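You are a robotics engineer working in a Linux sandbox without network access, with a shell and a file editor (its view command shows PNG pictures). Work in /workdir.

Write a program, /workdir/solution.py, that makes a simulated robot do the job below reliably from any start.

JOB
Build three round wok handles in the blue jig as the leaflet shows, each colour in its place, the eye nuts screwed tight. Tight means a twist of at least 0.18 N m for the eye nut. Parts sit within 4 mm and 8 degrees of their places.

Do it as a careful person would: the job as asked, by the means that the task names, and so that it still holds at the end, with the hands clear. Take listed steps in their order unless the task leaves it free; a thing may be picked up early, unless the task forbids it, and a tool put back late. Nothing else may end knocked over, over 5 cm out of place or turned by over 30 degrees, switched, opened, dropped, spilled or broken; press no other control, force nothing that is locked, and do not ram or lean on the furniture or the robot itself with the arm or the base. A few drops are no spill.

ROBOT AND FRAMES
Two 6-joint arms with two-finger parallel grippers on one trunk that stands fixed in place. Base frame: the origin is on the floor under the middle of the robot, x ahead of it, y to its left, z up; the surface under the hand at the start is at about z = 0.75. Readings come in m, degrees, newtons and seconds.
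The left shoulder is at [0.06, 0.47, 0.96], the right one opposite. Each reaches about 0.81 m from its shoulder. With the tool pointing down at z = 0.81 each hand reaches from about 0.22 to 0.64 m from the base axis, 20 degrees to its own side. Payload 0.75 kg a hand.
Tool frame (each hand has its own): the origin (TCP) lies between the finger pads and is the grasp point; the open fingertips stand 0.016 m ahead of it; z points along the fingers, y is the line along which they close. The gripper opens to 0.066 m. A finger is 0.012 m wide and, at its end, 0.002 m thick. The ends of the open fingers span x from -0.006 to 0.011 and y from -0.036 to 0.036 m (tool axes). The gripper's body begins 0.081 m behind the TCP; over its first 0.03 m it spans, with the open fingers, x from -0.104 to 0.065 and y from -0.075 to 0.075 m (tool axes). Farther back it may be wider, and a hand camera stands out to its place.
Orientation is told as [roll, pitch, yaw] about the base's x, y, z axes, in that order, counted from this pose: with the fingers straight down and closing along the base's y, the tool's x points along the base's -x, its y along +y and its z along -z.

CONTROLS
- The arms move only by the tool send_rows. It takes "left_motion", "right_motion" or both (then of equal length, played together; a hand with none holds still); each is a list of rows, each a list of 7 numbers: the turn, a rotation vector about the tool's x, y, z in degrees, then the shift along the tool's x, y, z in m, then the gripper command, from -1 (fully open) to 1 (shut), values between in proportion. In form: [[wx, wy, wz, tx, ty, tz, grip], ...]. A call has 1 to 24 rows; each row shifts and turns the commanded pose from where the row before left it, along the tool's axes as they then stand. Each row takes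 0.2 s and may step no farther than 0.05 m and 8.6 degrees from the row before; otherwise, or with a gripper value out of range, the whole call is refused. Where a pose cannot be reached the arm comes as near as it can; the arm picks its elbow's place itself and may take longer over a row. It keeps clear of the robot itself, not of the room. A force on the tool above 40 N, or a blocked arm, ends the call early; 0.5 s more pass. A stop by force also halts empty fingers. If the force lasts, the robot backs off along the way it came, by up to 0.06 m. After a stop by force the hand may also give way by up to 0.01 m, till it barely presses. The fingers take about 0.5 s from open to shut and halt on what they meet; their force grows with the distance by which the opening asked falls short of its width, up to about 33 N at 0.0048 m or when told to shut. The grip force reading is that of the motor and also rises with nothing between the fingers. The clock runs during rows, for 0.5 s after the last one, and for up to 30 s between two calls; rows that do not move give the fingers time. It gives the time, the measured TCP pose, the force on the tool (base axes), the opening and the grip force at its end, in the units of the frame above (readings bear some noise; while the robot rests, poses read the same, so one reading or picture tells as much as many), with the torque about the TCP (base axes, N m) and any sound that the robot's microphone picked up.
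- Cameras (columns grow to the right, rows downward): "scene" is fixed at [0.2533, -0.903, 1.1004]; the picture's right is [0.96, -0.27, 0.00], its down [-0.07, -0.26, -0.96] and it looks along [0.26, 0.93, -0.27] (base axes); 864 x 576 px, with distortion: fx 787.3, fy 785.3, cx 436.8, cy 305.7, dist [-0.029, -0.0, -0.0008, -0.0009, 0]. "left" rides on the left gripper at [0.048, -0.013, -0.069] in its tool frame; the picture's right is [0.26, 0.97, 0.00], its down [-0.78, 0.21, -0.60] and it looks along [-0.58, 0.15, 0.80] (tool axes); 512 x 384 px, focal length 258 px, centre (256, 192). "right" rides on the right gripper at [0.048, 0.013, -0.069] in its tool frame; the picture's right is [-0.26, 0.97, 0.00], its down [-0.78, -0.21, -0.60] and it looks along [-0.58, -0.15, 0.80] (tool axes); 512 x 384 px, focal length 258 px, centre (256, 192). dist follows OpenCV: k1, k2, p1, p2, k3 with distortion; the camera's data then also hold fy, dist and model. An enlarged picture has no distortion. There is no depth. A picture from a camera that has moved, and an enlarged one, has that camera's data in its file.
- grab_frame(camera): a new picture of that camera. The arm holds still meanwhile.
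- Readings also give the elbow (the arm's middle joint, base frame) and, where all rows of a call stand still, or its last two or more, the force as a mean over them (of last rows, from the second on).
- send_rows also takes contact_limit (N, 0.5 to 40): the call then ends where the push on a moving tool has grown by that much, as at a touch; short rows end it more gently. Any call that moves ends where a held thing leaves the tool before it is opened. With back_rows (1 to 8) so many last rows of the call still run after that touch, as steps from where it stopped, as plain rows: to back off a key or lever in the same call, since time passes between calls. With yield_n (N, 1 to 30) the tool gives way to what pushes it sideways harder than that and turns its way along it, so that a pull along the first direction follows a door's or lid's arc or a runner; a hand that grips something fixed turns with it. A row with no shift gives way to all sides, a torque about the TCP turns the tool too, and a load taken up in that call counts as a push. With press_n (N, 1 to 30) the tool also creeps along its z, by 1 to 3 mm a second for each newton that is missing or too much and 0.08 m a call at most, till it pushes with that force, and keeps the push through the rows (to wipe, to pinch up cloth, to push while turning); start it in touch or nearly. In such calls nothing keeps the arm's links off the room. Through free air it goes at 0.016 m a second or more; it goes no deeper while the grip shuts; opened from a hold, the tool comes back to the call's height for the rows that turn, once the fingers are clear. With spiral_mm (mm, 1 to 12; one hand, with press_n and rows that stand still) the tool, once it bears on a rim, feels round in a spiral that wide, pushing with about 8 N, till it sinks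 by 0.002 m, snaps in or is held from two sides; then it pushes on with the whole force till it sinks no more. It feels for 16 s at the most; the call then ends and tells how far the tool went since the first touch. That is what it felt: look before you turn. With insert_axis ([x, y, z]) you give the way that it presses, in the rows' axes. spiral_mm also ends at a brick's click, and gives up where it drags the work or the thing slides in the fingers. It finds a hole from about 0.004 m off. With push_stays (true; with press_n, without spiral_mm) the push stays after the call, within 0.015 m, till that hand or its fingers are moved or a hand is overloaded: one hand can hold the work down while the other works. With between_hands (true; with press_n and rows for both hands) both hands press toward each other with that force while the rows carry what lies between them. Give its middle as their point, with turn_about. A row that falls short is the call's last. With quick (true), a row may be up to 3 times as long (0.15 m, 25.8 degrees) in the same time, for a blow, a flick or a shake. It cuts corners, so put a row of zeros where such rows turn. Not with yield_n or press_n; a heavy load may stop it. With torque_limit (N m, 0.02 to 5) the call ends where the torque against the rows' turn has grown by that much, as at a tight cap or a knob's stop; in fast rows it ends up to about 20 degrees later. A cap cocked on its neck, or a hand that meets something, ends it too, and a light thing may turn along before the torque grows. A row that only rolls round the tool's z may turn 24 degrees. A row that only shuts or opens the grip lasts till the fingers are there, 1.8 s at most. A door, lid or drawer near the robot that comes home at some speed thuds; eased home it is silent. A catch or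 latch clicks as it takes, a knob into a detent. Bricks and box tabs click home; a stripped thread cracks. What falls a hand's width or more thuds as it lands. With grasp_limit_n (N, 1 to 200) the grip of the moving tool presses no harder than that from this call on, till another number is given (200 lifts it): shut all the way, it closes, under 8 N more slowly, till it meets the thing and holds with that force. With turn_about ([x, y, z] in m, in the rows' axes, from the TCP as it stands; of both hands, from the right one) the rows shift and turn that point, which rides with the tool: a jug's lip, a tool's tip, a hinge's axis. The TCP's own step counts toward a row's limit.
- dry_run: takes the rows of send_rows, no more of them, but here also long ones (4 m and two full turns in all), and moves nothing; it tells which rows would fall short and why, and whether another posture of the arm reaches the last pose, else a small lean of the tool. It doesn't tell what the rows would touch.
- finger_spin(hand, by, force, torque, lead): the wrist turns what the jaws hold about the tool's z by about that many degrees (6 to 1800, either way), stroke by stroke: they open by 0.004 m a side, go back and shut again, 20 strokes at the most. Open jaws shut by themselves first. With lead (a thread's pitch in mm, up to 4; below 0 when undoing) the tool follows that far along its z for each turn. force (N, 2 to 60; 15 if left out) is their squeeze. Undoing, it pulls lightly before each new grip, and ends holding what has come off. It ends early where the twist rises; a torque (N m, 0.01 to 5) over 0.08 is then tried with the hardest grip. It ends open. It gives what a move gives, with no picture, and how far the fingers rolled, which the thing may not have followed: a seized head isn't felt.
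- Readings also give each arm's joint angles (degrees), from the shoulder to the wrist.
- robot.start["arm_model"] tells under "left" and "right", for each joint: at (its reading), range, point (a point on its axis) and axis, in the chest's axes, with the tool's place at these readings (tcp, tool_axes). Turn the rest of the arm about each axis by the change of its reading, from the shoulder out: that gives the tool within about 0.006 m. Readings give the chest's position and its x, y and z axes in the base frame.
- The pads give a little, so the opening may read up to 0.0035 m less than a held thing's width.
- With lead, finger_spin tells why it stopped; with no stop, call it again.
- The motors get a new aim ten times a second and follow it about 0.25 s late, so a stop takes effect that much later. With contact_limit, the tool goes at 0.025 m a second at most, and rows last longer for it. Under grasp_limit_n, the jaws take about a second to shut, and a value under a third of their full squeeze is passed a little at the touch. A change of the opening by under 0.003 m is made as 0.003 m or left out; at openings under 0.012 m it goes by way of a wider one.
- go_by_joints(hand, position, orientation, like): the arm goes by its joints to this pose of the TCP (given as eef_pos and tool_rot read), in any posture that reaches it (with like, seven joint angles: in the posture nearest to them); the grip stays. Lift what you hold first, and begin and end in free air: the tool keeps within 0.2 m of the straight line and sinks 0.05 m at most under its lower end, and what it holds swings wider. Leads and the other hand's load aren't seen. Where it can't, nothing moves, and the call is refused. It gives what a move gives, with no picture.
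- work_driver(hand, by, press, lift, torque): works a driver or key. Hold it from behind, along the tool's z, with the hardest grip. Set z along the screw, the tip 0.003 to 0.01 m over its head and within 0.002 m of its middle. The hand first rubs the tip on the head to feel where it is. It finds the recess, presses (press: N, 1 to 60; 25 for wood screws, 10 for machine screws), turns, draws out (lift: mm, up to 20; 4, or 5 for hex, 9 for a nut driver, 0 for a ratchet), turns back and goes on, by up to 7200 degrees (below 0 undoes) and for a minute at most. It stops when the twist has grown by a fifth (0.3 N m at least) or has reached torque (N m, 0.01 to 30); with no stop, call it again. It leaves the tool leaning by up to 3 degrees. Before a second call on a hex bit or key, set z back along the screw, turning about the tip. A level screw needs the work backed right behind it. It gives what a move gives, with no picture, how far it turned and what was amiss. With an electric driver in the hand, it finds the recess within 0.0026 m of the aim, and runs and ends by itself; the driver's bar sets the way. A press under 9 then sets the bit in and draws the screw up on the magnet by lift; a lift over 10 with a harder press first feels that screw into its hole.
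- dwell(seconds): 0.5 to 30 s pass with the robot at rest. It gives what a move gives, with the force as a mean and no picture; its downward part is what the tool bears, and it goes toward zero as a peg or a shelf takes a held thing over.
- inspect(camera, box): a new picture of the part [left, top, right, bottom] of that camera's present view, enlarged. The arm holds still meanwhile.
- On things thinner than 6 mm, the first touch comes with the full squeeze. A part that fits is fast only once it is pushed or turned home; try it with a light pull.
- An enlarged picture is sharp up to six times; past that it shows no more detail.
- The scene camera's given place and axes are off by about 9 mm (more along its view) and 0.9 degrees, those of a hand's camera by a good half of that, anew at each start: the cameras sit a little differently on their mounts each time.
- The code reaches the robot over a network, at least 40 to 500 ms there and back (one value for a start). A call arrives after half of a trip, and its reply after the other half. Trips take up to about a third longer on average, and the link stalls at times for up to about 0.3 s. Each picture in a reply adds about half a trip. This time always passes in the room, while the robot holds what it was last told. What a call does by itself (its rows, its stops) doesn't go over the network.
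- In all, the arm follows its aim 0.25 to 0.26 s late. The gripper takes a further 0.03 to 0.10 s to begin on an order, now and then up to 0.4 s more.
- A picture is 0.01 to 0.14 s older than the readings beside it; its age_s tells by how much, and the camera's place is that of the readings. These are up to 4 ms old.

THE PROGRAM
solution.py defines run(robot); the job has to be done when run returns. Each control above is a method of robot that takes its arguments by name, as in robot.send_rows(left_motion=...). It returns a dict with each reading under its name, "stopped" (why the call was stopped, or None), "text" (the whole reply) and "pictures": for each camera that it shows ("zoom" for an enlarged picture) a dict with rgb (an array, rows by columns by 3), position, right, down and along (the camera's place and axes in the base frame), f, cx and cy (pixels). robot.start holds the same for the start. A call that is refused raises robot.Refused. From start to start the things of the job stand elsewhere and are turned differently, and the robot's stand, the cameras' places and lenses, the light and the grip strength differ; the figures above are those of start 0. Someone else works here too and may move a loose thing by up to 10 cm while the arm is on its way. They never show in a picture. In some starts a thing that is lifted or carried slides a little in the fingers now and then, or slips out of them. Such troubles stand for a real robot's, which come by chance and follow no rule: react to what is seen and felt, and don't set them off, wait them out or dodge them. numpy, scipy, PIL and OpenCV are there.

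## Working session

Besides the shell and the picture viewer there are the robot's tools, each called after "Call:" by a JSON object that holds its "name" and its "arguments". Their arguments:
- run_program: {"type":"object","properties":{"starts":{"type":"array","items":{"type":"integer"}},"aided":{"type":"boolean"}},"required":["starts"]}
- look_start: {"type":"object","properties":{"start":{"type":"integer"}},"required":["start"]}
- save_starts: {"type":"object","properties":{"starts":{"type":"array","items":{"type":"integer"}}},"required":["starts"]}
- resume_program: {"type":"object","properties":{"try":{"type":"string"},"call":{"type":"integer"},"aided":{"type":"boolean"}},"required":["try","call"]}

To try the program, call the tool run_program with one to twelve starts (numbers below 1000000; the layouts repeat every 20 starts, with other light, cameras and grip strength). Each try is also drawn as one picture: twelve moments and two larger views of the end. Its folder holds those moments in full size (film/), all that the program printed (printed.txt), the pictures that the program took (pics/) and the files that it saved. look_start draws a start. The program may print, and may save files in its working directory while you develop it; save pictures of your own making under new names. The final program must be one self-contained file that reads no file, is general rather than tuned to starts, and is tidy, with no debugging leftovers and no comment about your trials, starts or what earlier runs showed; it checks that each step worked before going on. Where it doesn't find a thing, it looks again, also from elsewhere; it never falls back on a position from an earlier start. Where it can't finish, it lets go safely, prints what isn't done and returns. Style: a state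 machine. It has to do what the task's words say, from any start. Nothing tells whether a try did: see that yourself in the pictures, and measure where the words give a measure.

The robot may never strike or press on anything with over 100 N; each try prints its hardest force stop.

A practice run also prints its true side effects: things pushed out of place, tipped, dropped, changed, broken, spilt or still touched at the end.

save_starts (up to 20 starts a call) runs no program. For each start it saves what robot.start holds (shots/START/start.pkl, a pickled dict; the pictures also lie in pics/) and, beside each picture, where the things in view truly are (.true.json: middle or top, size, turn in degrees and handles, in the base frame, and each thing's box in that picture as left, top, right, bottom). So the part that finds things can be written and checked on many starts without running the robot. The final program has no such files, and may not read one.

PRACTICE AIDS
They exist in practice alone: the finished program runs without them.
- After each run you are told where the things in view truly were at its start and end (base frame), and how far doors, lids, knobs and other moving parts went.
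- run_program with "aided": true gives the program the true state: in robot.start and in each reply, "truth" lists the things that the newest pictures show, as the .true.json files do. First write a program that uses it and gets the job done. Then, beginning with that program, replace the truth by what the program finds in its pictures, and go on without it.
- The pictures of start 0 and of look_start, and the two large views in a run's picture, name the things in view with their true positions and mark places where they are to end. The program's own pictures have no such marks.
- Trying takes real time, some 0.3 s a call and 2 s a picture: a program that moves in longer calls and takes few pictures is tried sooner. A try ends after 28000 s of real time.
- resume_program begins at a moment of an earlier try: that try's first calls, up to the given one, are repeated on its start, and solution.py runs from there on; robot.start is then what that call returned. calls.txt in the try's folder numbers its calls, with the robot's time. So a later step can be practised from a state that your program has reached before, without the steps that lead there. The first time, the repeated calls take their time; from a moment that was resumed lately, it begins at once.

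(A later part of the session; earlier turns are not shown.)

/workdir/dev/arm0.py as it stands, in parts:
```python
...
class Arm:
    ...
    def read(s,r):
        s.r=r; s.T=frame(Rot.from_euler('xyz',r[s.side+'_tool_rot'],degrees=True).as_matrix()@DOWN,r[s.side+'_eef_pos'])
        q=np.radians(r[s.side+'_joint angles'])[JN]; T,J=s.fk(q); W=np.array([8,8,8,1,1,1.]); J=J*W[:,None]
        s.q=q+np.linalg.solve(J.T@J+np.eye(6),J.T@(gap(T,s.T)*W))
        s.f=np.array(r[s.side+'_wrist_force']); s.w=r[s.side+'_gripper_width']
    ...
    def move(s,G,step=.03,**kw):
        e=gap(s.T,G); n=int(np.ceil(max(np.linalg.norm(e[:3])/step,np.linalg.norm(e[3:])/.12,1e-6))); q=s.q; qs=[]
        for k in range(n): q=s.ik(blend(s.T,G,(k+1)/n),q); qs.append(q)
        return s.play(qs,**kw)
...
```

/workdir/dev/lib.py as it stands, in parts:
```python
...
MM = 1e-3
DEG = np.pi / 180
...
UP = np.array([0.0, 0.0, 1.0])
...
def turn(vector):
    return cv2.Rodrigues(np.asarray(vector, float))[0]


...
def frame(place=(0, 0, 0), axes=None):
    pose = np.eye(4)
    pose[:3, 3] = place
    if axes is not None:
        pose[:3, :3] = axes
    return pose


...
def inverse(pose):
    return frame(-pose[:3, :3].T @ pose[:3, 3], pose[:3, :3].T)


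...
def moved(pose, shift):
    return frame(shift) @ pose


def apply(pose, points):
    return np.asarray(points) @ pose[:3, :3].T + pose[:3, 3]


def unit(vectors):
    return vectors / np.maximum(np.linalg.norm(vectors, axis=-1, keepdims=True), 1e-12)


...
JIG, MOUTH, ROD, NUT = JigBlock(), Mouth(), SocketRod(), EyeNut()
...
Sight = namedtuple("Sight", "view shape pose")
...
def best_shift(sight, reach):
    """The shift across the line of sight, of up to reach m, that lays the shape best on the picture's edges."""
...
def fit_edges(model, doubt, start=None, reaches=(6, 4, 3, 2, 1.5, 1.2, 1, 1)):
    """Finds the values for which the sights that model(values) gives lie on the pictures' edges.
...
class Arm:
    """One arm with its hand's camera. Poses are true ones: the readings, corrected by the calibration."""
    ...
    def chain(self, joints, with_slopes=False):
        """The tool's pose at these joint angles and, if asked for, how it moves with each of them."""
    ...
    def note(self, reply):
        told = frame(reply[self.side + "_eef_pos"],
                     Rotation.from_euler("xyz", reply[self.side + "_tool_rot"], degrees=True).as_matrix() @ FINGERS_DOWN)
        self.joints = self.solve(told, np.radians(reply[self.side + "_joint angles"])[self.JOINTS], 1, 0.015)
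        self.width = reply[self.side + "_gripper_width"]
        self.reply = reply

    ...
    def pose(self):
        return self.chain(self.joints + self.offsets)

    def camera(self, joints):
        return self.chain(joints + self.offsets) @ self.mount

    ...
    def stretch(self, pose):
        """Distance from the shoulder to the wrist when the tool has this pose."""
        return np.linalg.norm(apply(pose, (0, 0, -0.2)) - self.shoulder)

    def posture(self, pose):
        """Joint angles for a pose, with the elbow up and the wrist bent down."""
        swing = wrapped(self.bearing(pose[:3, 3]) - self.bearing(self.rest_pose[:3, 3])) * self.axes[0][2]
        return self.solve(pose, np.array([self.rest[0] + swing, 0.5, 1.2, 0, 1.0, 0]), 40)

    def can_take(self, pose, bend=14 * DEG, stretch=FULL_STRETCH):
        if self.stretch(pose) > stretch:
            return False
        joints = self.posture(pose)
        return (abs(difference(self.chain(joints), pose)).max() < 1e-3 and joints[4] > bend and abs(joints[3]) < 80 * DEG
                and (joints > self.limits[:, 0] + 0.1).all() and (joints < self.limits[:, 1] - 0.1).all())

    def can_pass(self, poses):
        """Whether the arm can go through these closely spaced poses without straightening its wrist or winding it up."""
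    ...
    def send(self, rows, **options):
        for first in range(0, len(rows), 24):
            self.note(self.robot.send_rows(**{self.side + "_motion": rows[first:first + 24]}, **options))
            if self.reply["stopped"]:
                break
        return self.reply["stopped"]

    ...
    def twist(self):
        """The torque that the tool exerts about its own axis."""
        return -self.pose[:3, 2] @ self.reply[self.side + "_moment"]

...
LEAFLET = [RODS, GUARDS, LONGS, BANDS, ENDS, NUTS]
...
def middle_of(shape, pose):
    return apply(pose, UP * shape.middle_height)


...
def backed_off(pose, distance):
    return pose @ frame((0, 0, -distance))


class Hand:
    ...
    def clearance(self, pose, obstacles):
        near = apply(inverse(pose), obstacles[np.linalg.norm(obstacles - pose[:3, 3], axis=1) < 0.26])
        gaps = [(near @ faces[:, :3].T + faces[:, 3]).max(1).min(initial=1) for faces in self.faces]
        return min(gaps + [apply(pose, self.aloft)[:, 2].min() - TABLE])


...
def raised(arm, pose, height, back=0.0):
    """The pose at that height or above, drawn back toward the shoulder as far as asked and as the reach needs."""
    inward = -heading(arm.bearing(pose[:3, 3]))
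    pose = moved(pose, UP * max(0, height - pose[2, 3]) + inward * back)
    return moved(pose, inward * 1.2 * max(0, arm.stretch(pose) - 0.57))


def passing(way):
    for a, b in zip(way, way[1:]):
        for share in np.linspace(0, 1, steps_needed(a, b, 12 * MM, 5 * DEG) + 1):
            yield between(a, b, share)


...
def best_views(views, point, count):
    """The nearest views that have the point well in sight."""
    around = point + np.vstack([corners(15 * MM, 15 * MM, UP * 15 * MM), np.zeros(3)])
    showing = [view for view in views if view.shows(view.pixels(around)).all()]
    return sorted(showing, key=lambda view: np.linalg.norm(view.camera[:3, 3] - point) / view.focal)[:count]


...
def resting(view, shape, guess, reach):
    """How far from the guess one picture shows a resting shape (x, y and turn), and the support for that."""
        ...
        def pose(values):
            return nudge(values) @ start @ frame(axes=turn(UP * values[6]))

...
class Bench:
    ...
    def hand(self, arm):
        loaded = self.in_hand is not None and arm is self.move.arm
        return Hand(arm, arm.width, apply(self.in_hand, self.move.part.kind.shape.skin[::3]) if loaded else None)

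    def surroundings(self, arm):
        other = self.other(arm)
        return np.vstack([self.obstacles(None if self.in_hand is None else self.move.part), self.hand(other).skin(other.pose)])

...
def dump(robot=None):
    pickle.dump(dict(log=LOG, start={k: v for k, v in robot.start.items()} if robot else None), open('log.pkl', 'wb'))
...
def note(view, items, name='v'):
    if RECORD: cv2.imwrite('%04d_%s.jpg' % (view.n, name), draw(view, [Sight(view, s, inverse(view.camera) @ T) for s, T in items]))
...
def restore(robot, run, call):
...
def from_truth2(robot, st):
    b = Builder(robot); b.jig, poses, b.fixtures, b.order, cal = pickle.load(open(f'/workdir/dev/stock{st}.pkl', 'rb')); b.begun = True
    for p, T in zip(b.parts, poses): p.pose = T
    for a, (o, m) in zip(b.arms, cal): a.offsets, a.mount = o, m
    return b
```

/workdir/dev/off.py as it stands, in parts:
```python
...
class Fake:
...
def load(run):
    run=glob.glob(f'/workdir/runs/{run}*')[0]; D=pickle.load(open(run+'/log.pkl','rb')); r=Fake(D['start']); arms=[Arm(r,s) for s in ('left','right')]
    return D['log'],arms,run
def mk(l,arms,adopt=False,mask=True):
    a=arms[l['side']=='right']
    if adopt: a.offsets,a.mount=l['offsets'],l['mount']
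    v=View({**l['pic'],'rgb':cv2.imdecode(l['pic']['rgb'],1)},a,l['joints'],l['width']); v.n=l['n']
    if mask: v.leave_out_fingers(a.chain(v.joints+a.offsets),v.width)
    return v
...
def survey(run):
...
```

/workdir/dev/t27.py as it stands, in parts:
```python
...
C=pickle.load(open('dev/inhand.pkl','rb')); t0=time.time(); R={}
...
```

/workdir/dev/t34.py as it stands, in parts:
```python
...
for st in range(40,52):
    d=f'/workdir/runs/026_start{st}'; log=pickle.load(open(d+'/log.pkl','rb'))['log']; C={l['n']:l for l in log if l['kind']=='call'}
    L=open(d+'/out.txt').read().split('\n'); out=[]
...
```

View /workdir/v/a.png

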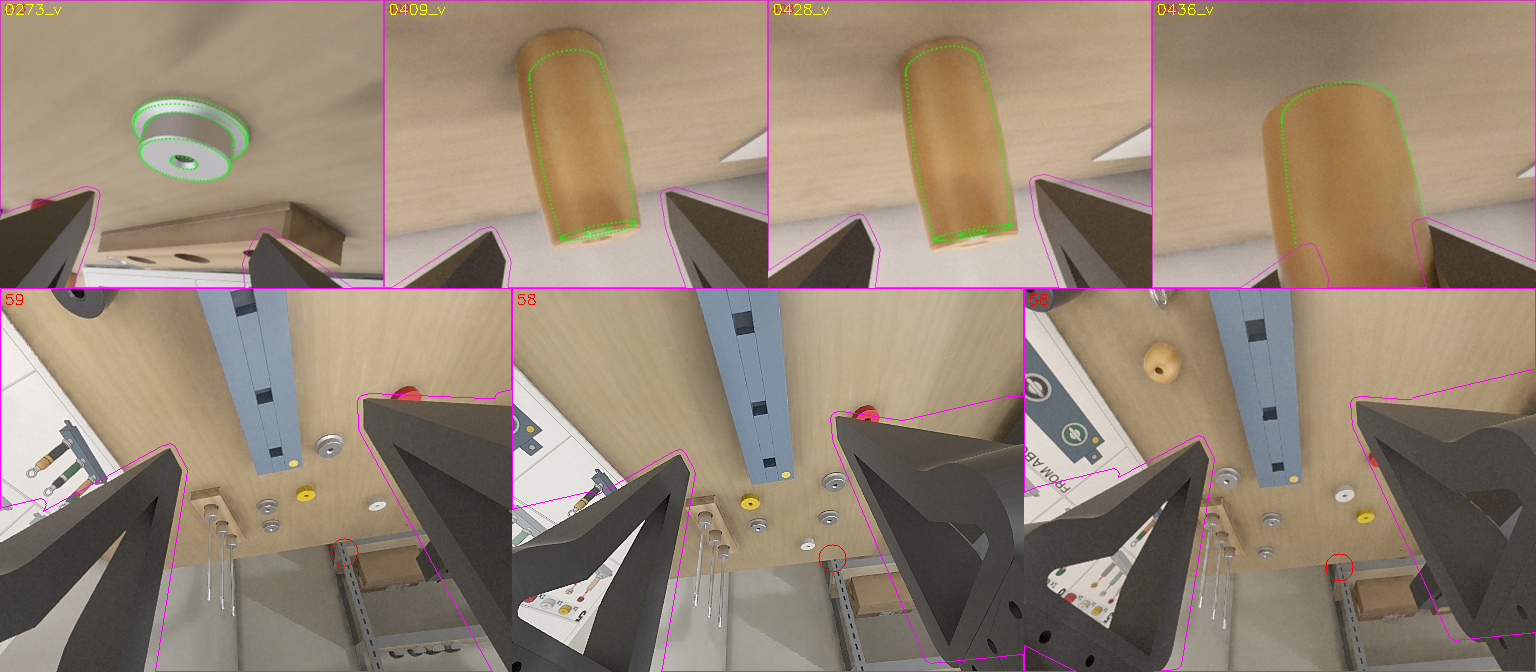

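```bash
cd /workdir/dev && cat > t36.py <<'EOF'
from off import *
import lib
d='/workdir/runs/026_start40'; D=pickle.load(open(d+'/log.pkl','rb')); S=pickle.load(open(d+'/states.pkl','rb')); print([(k,S[k]['state']) for k in sorted(S)][-7:])
b,_=restore(Fake(D['start']),'026_start40',442); arm=b.move.arm; m=b.move
print(arm.pose, arm.joints/DEG, arm.stretch(arm.pose), arm.width); goal=backed_off(m.part.pose@m.grip.pose,.05); hand=b.hand(arm); ob=b.surroundings(arm); start=arm.pose
print('ends',hand.clearance(start,ob),hand.clearance(goal,ob))
for h in np.arange(0.8,1.11,.05):
  for back in (0,.1):
    way=[start,raised(arm,start,h,back),raised(arm,goal,h,0),goal]; P=list(passing(way))
    print('%.2f %.1f'%(h,back),'%.3f'%min(hand.clearance(p,ob) for p in P),[bool(arm.can_take(p,8*DEG)) for p in way[1:-1]],arm.can_pass(P),arm.posture(way[1])/DEG)
EOF
python3 t36.py; cd ..; for s in 40 41 42 43 44 45 46 47 48 49 50 51; do echo -n "$s: "; grep "  standing" runs/026_start$s/out.txt | sed 's/.*standing \[\([^]]*\)\] \([0-9.]*\).*/\1 \2/' | awk '{printf "%.0f/%s ", sqrt($1*$1+$2*$2), substr($4,3)}'; echo; done
```

```text
[(436, 'insert'), (440, 'verify'), (441, 'approach'), (442, 'recover'), (443, 'recover'), (444, 'clear_hands'), (446, 'report')]
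[[-0.54 -0.64  0.56  0.47]
 [-0.44  0.77  0.45 -0.14]
 [-0.72 -0.   -0.7   0.89]
 [ 0.    0.    0.    1.  ]] [ 39.19  19.99 110.93   3.92   5.01  -6.48] 0.39203462690902746 0.0445
ends 0.01890015261505839 0.014250146083626396
0.80 0.0 0.014 [False, True] False [ 38.73  20.18 110.52   6.27   3.46  -6.99]
0.80 0.1 0.014 [False, True] False [ 38.68   5.96 133.13  -4.8   -4.98   4.01]
0.85 0.0 0.014 [False, True] False [ 38.73  20.18 110.52   6.27   3.46  -6.99]
0.85 0.1 0.014 [False, True] False [ 38.68   5.96 133.13  -4.8   -4.98   4.01]
0.90 0.0 0.014 [False, True] False [ 38.74  18.53 109.89   3.79   5.72  -4.51]
0.90 0.1 0.014 [False, True] False [ 38.69   3.75 132.41 -11.58  -2.07  10.81]
0.95 0.0 0.014 [True, True] False [ 38.74  13.23 106.62   1.53  14.28  -2.21]
0.95 0.1 0.014 [True, True] False [ 38.68  -3.27 128.69   2.73   8.73  -3.47]
1.00 0.0 0.014 [True, True] False [ 38.74   9.2  101.8    0.96  23.13  -1.61]
1.00 0.1 0.014 [True, True] False [ 38.68  -8.46 123.38   1.26  19.21  -1.96]
1.05 0.0 0.014 [True, True] False [38.74  6.54 95.42  0.71 32.17 -1.33]
1.05 0.1 0.014 [True, True] False [ 38.68 -11.83 116.65   0.85  29.31  -1.5 ]
1.10 0.0 0.014 [True, True] False [38.74  5.33 87.37  0.57 41.44 -1.16]
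1.10 0.1 0.014 [True, True] False [ 38.68 -13.48 108.55   0.66  39.06  -1.28]
40: 1/82 1/59 0/73 0/77 1/70 4/65 2/69 2/69 3/67 2/67 2/70 2/68 2/71 2/72 
41: 1/74 1/73 1/67 1/70 1/73 0/54 3/68 1/72 1/69 2/64 3/70 3/77 1/81 2/81 1/86 1/81 1/66 1/70 2/76 0/52 1/51 2/53 2/65 
42: 1/74 1/67 1/69 1/66 0/69 2/72 1/72 1/68 1/62 1/70 2/75 1/80 1/81 1/83 1/83 0/64 2/72 1/78 1/48 1/60 3/60 2/55 
43: 1/75 0/68 1/76 15/16 0/72 1/69 4/70 4/68 5/73 5/68 4/69 4/68 6/69 5/67 6/68 1/69 0/60 1/69 2/71 2/83 4/82 4/86 2/88 1/60 2/73 2/77 2/65 2/57 5/65 3/63 
44: 1/64 0/66 2/69 0/65 1/69 1/73 0/66 2/72 3/67 1/63 1/67 1/67 1/75 3/82 1/72 1/80 2/82 1/79 1/64 1/70 5/79 3/63 1/65 12/24 2/44 1/56 
45: 1/75 2/74 1/68 18/10 1/67 1/71 0/63 1/58 2/70 3/79 7/67 1/78 2/85 2/83 0/81 3/65 5/75 6/79 3/59 5/62 3/57 1/62 
46: 0/86 2/73 1/64 2/75 0/76 1/70 2/70 2/70 1/68 2/71 5/79 1/79 2/77 1/86 1/88 2/65 2/70 5/75 1/50 2/50 1/53 1/63 
47: 2/68 1/77 1/70 1/69 1/68 1/72 1/66 1/70 1/70 1/67 4/65 2/76 4/75 2/77 1/80 1/82 2/69 3/75 4/71 2/57 2/55 7/19 2/59 2/61 
48: 2/66 2/64 2/64 2/68 1/71 2/55 3/64 2/43 3/44 1/60 3/60 1/64 3/73 11/46 7/44 2/75 3/72 1/76 1/78 2/65 1/74 5/72 5/47 5/54 3/43 2/59 3/60 
49: 1/76 0/66 1/73 1/72 2/53 1/68 1/74 2/74 2/70 2/75 5/70 1/82 1/80 0/84 21/05 1/87 1/66 3/75 5/78 1/55 3/55 1/57 3/63 
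50: 1/68 21/12 2/74 1/63 2/77 1/80 5/71 3/69 2/68 1/65 2/66 7/77 2/81 2/78 2/86 1/83 3/63 6/70 
51: 2/72 0/70 1/67 16/26 2/63 1/54 2/69 2/67 1/54 1/63 2/74 3/71 1/77 2/84 1/80 0/79 1/64 3/75 2/78 1/58 2/51 
```

```bash
cd /workdir/dev && cat > t37.py <<'EOF'
from off import *
import lib,re
lib.say=lambda *a:None
R=[]
for st in range(40,52):
    d=f'/workdir/runs/026_start{st}'; D=pickle.load(open(d+'/log.pkl','rb')); log=D['log']; S=pickle.load(open(d+'/states.pkl','rb')); ks=sorted(S); P={l['n']:l for l in log if l['kind']=='pic'}; C={l['n']:l for l in log if l['kind']=='call'}
    for i,k in enumerate(ks):
        if S[k]['state']=='approach' and i+2<len(ks):
            b,_=restore(Fake(D['start']),f'026_start{st}',k); m=b.move; k2=ks[i+1]; k3=ks[i+2]
            pic=[n for n in P if k<n<=k2]
            if not pic: continue
            e=dict(st=st,n=pic[-1],pic=P[pic[-1]],kind=LEAFLET.index(m.part.kind),guess=m.part.pose.copy(),place=m.part.place,grip=m.grip.pose,ok=S[k2]['state']=='grasp',next=S[k3]['state'],start=st)
            if e['ok']:
                b2,_=restore(Fake(D['start']),f'026_start{st}',k2); e['seen']=b2.move.part.pose.copy()
                if S[k3]['state']=='carry':
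                    b3,_=restore(Fake(D['start']),f'026_start{st}',k3); e['in_hand']=b3.in_hand
                    sh=[n for n in C if k2<n<=k3 and C[n]['name']=='send_rows' and C[n]['kw'][m.arm.side+'_motion'][0][6]==1][0]; a=b3.move.arm; a.note(C[sh]['r']); e['tool']=a.pose
            R.append(e)
pickle.dump(R,open('appr.pkl','wb')); print(len(R))
EOF
python3 t37.py; cat > t38.py <<'EOF'
from off import *
R=pickle.load(open('appr.pkl','rb')); A={}
def rest2(view,shape,guess,reach):
    cam=inverse(view.camera); ray=unit(middle_of(shape,guess)-view.camera[:3,3]); out=[]
    for dep in (0,-8,8,-16,16):
        g=moved(guess,ray*dep*MM); g=moved(g,view.camera[:3,:3]@best_shift(Sight(view,shape,cam@g),reach))
        f=lambda x: moved(g,x[:3])@frame(axes=turn(x[3:]))
        fit=fit_edges(lambda x:[Sight(view,shape,cam@f(x))],[10*MM]*3+[.5*DEG]*2+[10*DEG if shape is NUT else 1e-5],reaches=(5,4,3,2,1.5,1.2,1)); out.append((np.nan_to_num(fit.support[0]),f(fit.values)))
        if out[0][0]>.65: break
    return max(out,key=lambda o:o[0])
for e in R:
    if e['st'] not in A: A[e['st']]=[Arm(Fake(pickle.load(open(f'/workdir/runs/026_start{e["st"]}/log.pkl','rb'))['start']),s) for s in ('left','right')]
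    if not e['ok']: continue
    v=mk(e['pic'],A[e['st']],True); k=LEAFLET[e['kind']]
    s,p=rest2(v,k.shape,e['guess'],16*MM); e['s2'],e['p2']=s,p; e['s1']=resting(v,k.shape,e['guess'],16*MM)[1]; e['cam']=v.camera; del e['pic']
pickle.dump([e for e in R if e['ok']],open('appr2.pkl','wb'))
EOF
python3 t38.py; cat > t39.py <<'EOF'
from off import *
R=pickle.load(open('appr2.pkl','rb'))
for ki,k in enumerate(LEAFLET):
    E=[]
    for e in R:
        if e['kind']==ki and 'tool' in e:
            true=e['tool']@e['in_hand']; h=unit((e['seen']-e['cam'])[:3,3]*(1,1,0)); B=np.array([h,np.cross(UP,h),UP]); m=lambda T:apply(T,UP*k.tips*MM*0+UP*k.shape.middle_height)
            E.append(np.r_[B@(m(true)-m(e['seen'])),B@(m(true)-m(e['p2'])),e['s1']/1e3,e['s2']/1e3]*1e3)
    E=np.array(E); print(k.name,len(E),'mean',E.mean(0),'sd',E.std(0))
for e in R:
    if e['kind']==1 and e['st'] in (40,43,48): print(e['st'],e['n'],e['next'],'%.1f'%((e['p2']-e['seen'])[2,3]*1e3),'%.2f %.2f'%(e['s1'],e['s2']),end=' | ')
EOF
python3 t39.py
```

```text
272
socket rod 48 mean [ 2.47 -0.16 -1.27  1.96 -0.17 -0.4   0.69  0.7 ] sd [1.15 0.74 4.61 1.65 0.73 4.79 0.06 0.05]
flame guard 47 mean [ 0.3  -0.05  0.6   0.47 -0.05  0.47  0.66  0.68] sd [1.38 0.75 0.9  1.17 0.75 0.7  0.06 0.05]
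long grip 36 mean [-1.    0.01  1.35 -0.6   0.02  1.18  0.7   0.72] sd [2.04 0.84 5.48 2.59 0.85 5.45 0.07 0.05]
grip band 45 mean [ 0.57 -0.23  0.28  0.41 -0.23  0.53  0.81  0.82] sd [0.94 0.63 0.74 0.91 0.63 0.51 0.04 0.04]
grip end 34 mean [-0.05 -0.05 -0.06 -0.09 -0.06 -0.09  0.71  0.72] sd [1.92 0.78 1.3  1.12 0.77 0.84 0.06 0.06]
eye nut 38 mean [ 0.77 -0.   -0.66 -0.42  0.    0.89  0.56  0.58] sd [1.22 0.58 0.9  1.79 0.58 2.32 0.07 0.05]
40 236 carry 1.3 0.70 0.71 | 40 255 carry 0.7 0.66 0.66 | 40 279 recover 1.5 0.69 0.72 | 40 301 recover 1.7 0.68 0.72 | 40 321 recover 1.8 0.67 0.70 | 40 341 recover 1.6 0.66 0.69 | 40 361 recover 1.7 0.70 0.72 | 40 382 carry 1.5 0.68 0.71 | 40 401 carry 1.0 0.71 0.71 | 43 238 carry 0.1 0.69 0.70 | 43 264 recover 1.8 0.70 0.71 | 43 286 recover 1.9 0.67 0.68 | 43 308 recover 2.2 0.72 0.74 | 43 329 recover 2.1 0.67 0.69 | 43 351 recover 1.7 0.69 0.70 | 43 371 recover 2.1 0.68 0.69 | 43 391 recover 2.1 0.69 0.71 | 43 413 recover 2.1 0.67 0.69 | 43 436 carry 2.2 0.68 0.70 | 43 459 carry 1.3 0.69 0.69 | 48 231 carry -0.1 0.55 0.55 | 48 250 carry -0.6 0.63 0.65 | 48 273 recover 1.6 0.44 0.66 | 48 295 recover 1.7 0.45 0.64 | 48 315 carry 1.0 0.49 0.64 | 48 338 carry 0.0 0.60 0.64 | 
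```

```bash
cd /workdir && for s in 41 42 43 44 45 46 47 48 49 51; do echo "== $s"; grep -E "stroke|wound|face:|step|verify_nut|on tip" runs/026_start$s/out.txt | awk '/stroke/{printf "%s:%s ", $4, substr($5,1)} /wound/{if ($5>25||$5<-25) printf "LAG%s ", $5} /face:/{printf "F(l%s a%s) ", $4,$6} /step/{printf "%s ", $4} /on tip/{printf "[%s]%s", $7, ($7>7?"\n":" ")}' | sed 's/0\././g; s/1[78][0-9]://g'; done
```

```text
== 41
[3.9] .02 .02 .08 .05 .08 .11 .01 .01 .10 .03 .07 .16 54:-.05 F(l16 a-3) .42 .62 [9.0]
[4.2] .08 .05 .09 -.05 .12 -.02 .03 -.02 .06 .02 .09 .07 71:.04 F(l36 a-7) .22 .53 [9.5]
[3.9] .05 .06 .09 .08 .00 .12 .04 .06 .04 .07 .04 .04 54:.08 F(l24 a-4) .09 .31 .42 [9.7]
== 42
[4.0] .04 .09 .08 .01 .06 .05 .08 .08 .04 .06 .03 .04 105:-.03 F(l16 a-8) .55 [9.0]
[4.0] .10 .01 .13 .03 .04 .12 .12 .18 .08 -.04 .11 .14 67:-.01 F(l36 a-5) .08 .13 .18 .34 .44 [9.2]
[3.9] .04 .09 .03 .09 -.01 .08 .07 .08 .04 .13 .08 .18 45:.26 F(l28 a-4) .39 .60 [9.6]
== 43
[4.0] .05 .06 .08 .08 .03 .04 .08 .11 .09 .02 .12 .10 55:.17 F(l16 a-3) .42 .57 [1.1]
[4.0] .08 .02 .19 -.01 .02 .08 .07 .08 .06 .13 .03 .08 109:.10 LAG89 F(l28 a-3) .12 .11 .34 .33 .46 [9.1]
[4.2] .09 .11 .13 .00 .04 .00 -.02 .05 -.02 .13 .09 .15 53:-.05 F(l28 a-4) .26 .34 .43 [9.6]
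== 44
[4.0] -.03 .06 .05 -.02 .08 .07 .07 .05 .04 .11 .05 .07 58:.29 F(l12 a-2) .22 .54 [8.6]
[3.8] .11 .08 .02 .04 -.03 .04 .10 .12 .10 .07 .09 .13 48:.12 F(l32 a-5) .34 .57 [9.6]
[4.0] .13 .07 .10 -.01 .09 .10 .07 .07 .11 .12 .04 .13 62:.26 F(l28 a-5) .37 .48 [9.4]
== 45
[3.9] .14 .08 .04 .06 .02 .13 .01 .06 -.01 .03 .06 .11 58:.18 F(l12 a-2) .41 .54 [9.2]
[4.0] .08 .11 .07 -.02 .13 .01 .04 .14 .12 .04 .14 .04 46:.08 F(l32 a-5) .19 .34 .41 .63 [9.5]
[4.0] .02 .13 .08 .03 .08 .06 .10 .12 .01 .15 .12 .08 48:.01 F(l28 a-4) .34 .50 [9.7]
== 46
[4.1] .11 .01 .02 .04 .02 -.00 .06 .00 .07 .09 .06 .12 50:.08 F(l16 a-3) .36 .54 [9.8]
[4.2] .02 .14 .02 .04 .08 .04 .06 .09 .03 .06 .04 .05 52:.02 F(l36 a-5) .33 .48 [9.7]
[3.8] .03 .11 -.03 .16 .06 -.03 .06 .09 -.01 .10 .01 .03 41:-.08 F(l28 a-6) .16 .25 .43 [9.9]
== 47
[4.1] .06 .06 .05 .04 .10 .01 .05 .10 .05 .09 .02 .11 53:.22 F(l16 a-3) .40 .55 [1.5]
[4.0] .06 .07 .09 .10 .07 .14 .03 -.02 .10 -.01 .02 .08 -.02 LAG-31 F(l28 a-4) .05 .40 .46 [9.0]
[4.0] .02 -.03 .05 .06 .01 .05 .00 .06 .13 .04 .04 .19 46:.02 F(l28 a-5) -.06 .13 .34 .44 [9.5]
== 48
[4.0] .06 .11 .02 .08 -.01 .02 .08 .04 .06 -.00 .06 .05 61:.10 LAG45 F(l16 a-1) .07 .27 .28 .30 .31 .36 .54 [9.0]
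[3.8] .12 .13 -.00 -.00 .09 .11 .13 .14 .01 .05 .06 .09 -.03 F(l32 a-7) .19 .32 .34 .26 .39 .36 .45 [1.0]
[4.0] -.00 .06 .08 -.01 .02 .04 .07 .05 .09 .04 .03 .16 133:-.02 LAG-84 F(l32 a-4) .11 .18 .36 .42 .53 [8.3]
== 49
[3.9] .03 -.01 .05 .07 .07 .04 .06 .01 -.03 .04 .08 .03 55:.36 F(l16 a-2) .24 .47 [1.4]
[3.9] .08 .08 .06 .06 .07 .09 .12 .04 .02 .08 .00 .14 -.04 LAG-33 F(l28 a-3) .07 .13 .44 [9.5]
[3.7] .12 .03 .08 .02 -.04 .16 .14 .13 .01 .06 .11 .11 .01 LAG-28 F(l28 a-5) .19 .44 [9.3]
== 51
[3.8] .04 -.01 .08 .09 -.02 .05 .03 .08 .09 .10 .02 .11 49:.12 F(l16 a-2) .44 [9.0]
[3.7] .12 .08 -.02 .06 .05 .07 .04 .07 .04 .02 -.01 .20 59:.04 F(l36 a-7) .37 .67 [9.2]
```

```bash
cd /workdir && grep -h HEARD runs/026_start*/out.txt | sed 's/\[[0-9]*\]//' | sort | uniq -c; cd dev; cat > t40.py <<'EOF'
from off import *
import re
for st in (41,42,43,46,47,48,49,51):
    d=f'/workdir/runs/026_start{st}'; D=pickle.load(open(d+'/log.pkl','rb')); C={l['n']:l for l in D['log'] if l['kind']=='call'}; arms={s:Arm(Fake(D['start']),s) for s in ('left','right')}
    L=open(d+'/out.txt').read().split('\n'); prev=-9
    for l in L:
        if '    step' in l:
            n=int(l[1:l.index(']')]); s=[k for k in C[n]['kw'] if k.endswith('motion')][0][:-7]; a=arms[s]
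            if n!=prev+1:
                a.note(C[n-1]['r']); j0=a.joints.copy(); print('\n',st,s[0],'w%.1f T%.2f'%(a.width*1e3,a.twist()),end=' | ')
            a.note(C[n]['r']); print('%.1f° w%.1f T%.2f Z%.2f'%((a.joints-j0)[5]/DEG,a.width*1e3,a.twist(),a.reply[s+'_moment'][2]),end=' | '); prev=n
EOF
python3 t40.py
```

```text
 41 r w2.5 T0.05 | 2.3° w2.6 T0.40 Z0.38 | 5.3° w3.1 T0.61 Z0.63 | 
 41 r w2.3 T0.02 | 3.2° w2.3 T0.24 Z0.40 | 5.6° w2.6 T0.53 Z0.51 | 
 41 l w3.5 T-0.00 | -3.2° w3.4 T0.09 Z0.16 | -6.4° w3.2 T0.30 Z0.42 | -10.0° w3.2 T0.40 Z0.68 | 
 42 r w2.2 T0.12 | 2.0° w2.4 T0.53 Z0.67 | 
 42 r w4.0 T0.00 | 3.5° w3.8 T0.08 Z0.09 | 7.2° w3.8 T0.11 Z-0.14 | 10.9° w3.8 T0.16 Z-0.05 | 14.0° w4.2 T0.35 Z0.40 | 17.8° w4.3 T0.45 Z0.51 | 
 42 l w2.4 T0.08 | -2.1° w2.6 T0.39 Z0.52 | -5.4° w2.9 T0.60 Z0.43 | 
 43 r w2.3 T0.01 | 2.3° w2.3 T0.42 Z0.40 | 5.8° w2.8 T0.57 Z0.51 | 
 43 r w4.4 T0.06 | 3.8° w4.4 T0.12 Z0.13 | 7.3° w4.4 T0.12 Z0.08 | 10.4° w4.4 T0.35 Z0.32 | 14.9° w4.4 T0.33 Z0.33 | 18.3° w4.6 T0.46 Z0.43 | 
 43 l w3.9 T0.06 | -3.0° w3.9 T0.25 Z0.22 | -6.6° w4.4 T0.33 Z0.45 | -10.4° w4.4 T0.41 Z0.45 | 
 46 r w1.9 T0.00 | 2.5° w1.9 T0.36 Z0.45 | 5.6° w1.9 T0.54 Z0.55 | 
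 46 r w4.2 T0.02 | 2.6° w4.2 T0.32 Z0.58 | 5.8° w4.2 T0.47 Z0.83 | 
 46 l w4.5 T0.06 | -3.1° w4.5 T0.17 Z0.15 | -6.6° w4.5 T0.25 Z0.41 | -10.3° w4.5 T0.40 Z0.66 | 
 47 r w2.3 T0.02 | 2.4° w2.3 T0.39 Z0.37 | 5.5° w2.6 T0.57 Z0.68 | 
 47 r w2.6 T-0.05 | 3.3° w2.3 T0.07 Z0.17 | 6.1° w2.6 T0.40 Z0.37 | 9.6° w2.6 T0.47 Z0.58 | 
 47 l w3.6 T-0.05 | -4.1° w3.4 T-0.05 Z0.10 | -7.4° w3.4 T0.14 Z0.30 | -10.5° w3.4 T0.35 Z0.52 | -14.1° w3.6 T0.45 Z0.54 | 
 48 r w2.4 T-0.06 | 3.4° w2.4 T0.05 Z0.07 | 6.8° w2.4 T0.26 Z0.28 | 10.2° w2.8 T0.29 Z0.27 | 14.4° w2.8 T0.30 Z0.30 | 18.1° w2.8 T0.34 Z0.31 | 22.4° w2.8 T0.35 Z0.36 | 25.8° w2.8 T0.52 Z0.49 | 
 48 r w4.6 T-0.04 | 2.8° w4.2 T0.19 Z0.41 | 6.7° w4.2 T0.31 Z0.48 | 10.3° w4.2 T0.33 Z0.52 | 14.4° w4.2 T0.27 Z0.43 | 17.9° w4.2 T0.37 Z0.56 | 21.9° w4.6 T0.37 Z0.47 | 26.1° w4.9 T0.45 Z0.63 | 
 48 l w4.2 T0.10 | -3.9° w4.2 T0.11 Z0.04 | -7.1° w4.2 T0.20 Z0.34 | -10.1° w4.6 T0.40 Z0.65 | -14.3° w4.9 T0.44 Z0.51 | -17.6° w5.6 T0.56 Z0.68 | 
 49 r w3.5 T-0.00 | 3.1° w3.5 T0.24 Z0.13 | 6.1° w4.0 T0.46 Z0.43 | 
 49 r w4.0 T-0.01 | 3.7° w4.0 T0.07 Z0.19 | 7.3° w4.0 T0.14 Z0.11 | 10.6° w4.3 T0.45 Z0.54 | 
 49 l w2.5 T0.08 | -2.9° w2.2 T0.19 Z0.20 | -6.3° w2.5 T0.45 Z0.44 | 
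 51 r w2.5 T-0.07 | 2.3° w2.5 T0.44 Z0.48 | 
 51 r w2.5 T0.08 | 2.4° w2.5 T0.39 Z0.29 | 5.5° w3.1 T0.68 Z0.38 | 
```

```bash
cd /workdir/dev && cat > t41.py <<'EOF'
from off import *
b=from_truth2(Fake(pickle.load(open(f'/workdir/shots/0/start.pkl','rb'))),0); a=b.arms[1]
print(a.pivots*1e3,a.limits/DEG)
for e in np.arange(0,50,5): 
    j=a.rest.copy(); j[2]=e*DEG; print(e,'%.4f'%a.stretch(a.chain(j)),end=' | ')
R=pickle.load(open('appr2.pkl','rb'))
print()
for e in R:
    if e['s2']-e['s1']>.1 or e['s2']<.5: print(e['st'],e['n'],e['kind'],(e['p2']-e['seen'])[:3,3]*1e3,'%.2f %.2f'%(e['s1'],e['s2']))
EOF
python3 t41.py; cat > t42.py <<'EOF'
from off import *
import lib; lib.say=lambda *a:None
for st in sys.argv[1:]:
    b,T=survey('026_start'+st); out=[]
    for p in b.parts:
        vs=best_views(b.views,p.foot,9); ds=[np.linalg.norm(v.camera[:3,3]-p.foot) for v in vs]; out.append('%d/%d/%d'%(sum(d<.42 for d in ds),sum(d<.5 for d in ds),len(ds)))
    print(st,' '.join(out),flush=True)
EOF
python3 t42.py 43 44 45 48 50 51
```

```text
[[  60.  -470.2  912.1]
 [  60.  -470.2  960.2]
 [ 135.  -378.  1242. ]
 [ 260.3 -224.  1218.4]
 [ 323.  -147.  1206.6]
 [ 322.3 -147.6 1101.9]] [[-175.  175.]
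 [-104.   70.]
 [   2.  178.]
 [-175.  175.]
 [-105.  126.]
 [-175.  175.]]
0 0.6028 | 5 0.6048 | 10 0.6057 | 15 0.6054 | 20 0.6040 | 25 0.6014 | 30 0.5977 | 35 0.5928 | 40 0.5868 | 45 0.5797 | 
41 224 1 [-0.76  0.33  0.57] 0.53 0.64
42 580 5 [ 0.    0.21 -0.36] 0.48 0.48
44 885 5 [  5.73   7.09 -14.3 ] 0.43 0.49
47 668 5 [-0.92  1.89 -2.12] 0.43 0.57
48 273 1 [-2.55  3.48  1.61] 0.44 0.66
48 295 1 [-2.54  3.58  1.65] 0.45 0.64
48 315 1 [-1.31 -0.97  1.  ] 0.49 0.64
48 409 2 [-19.27  -5.21   5.31] 0.45 0.77
48 428 2 [-13.68  -3.6    4.99] 0.45 0.71
48 744 5 [-0.52  1.39 -1.51] 0.43 0.55
48 851 5 [ 0.13  0.2  -0.25] 0.43 0.44
49 206 1 [-0.25  0.08 -0.12] 0.53 0.68
51 306 1 [-1.11  0.29  0.86] 0.53 0.64
43 0/0/2 7/9/9 3/4/9 1/4/6 1/2/6 8/9/9 3/5/9 3/5/9 7/9/9 5/5/5 3/3/5 2/5/6 2/5/9 3/6/9 4/5/7 3/3/5 6/7/9 4/5/5
44 3/4/9 3/4/9 8/9/9 4/6/7 9/9/9 3/5/7 2/4/9 2/2/9 5/8/9 5/5/5 4/6/7 2/2/4 1/4/9 2/9/9 9/9/9 5/8/9 0/0/2 7/9/9
45 3/4/6 0/0/2 8/9/9 6/8/8 4/5/7 1/2/4 3/7/9 1/1/7 5/9/9 8/8/8 4/4/6 8/9/9 3/4/9 4/7/9 7/9/9 2/2/5 2/3/5 7/9/9
48 2/5/9 3/7/9 8/9/9 3/6/9 9/9/9 3/4/8 2/4/9 3/5/9 7/9/9 7/9/9 4/7/9 7/9/9 5/5/9 3/6/9 9/9/9 6/6/6 7/9/9 3/4/4
50 8/9/9 2/3/9 3/6/9 9/9/9 2/6/9 4/4/7 3/6/9 3/3/9 6/9/9 4/7/8 4/6/9 2/6/7 5/5/8 6/9/9 9/9/9 8/8/8 5/6/8 8/9/9
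51 0/0/2 3/4/9 4/7/9 7/9/9 4/7/9 3/3/6 5/6/9 1/1/7 9/9/9 3/5/6 3/3/5 4/6/7 5/5/8 6/7/9 5/8/9 9/9/9 9/9/9 2/2/4
```

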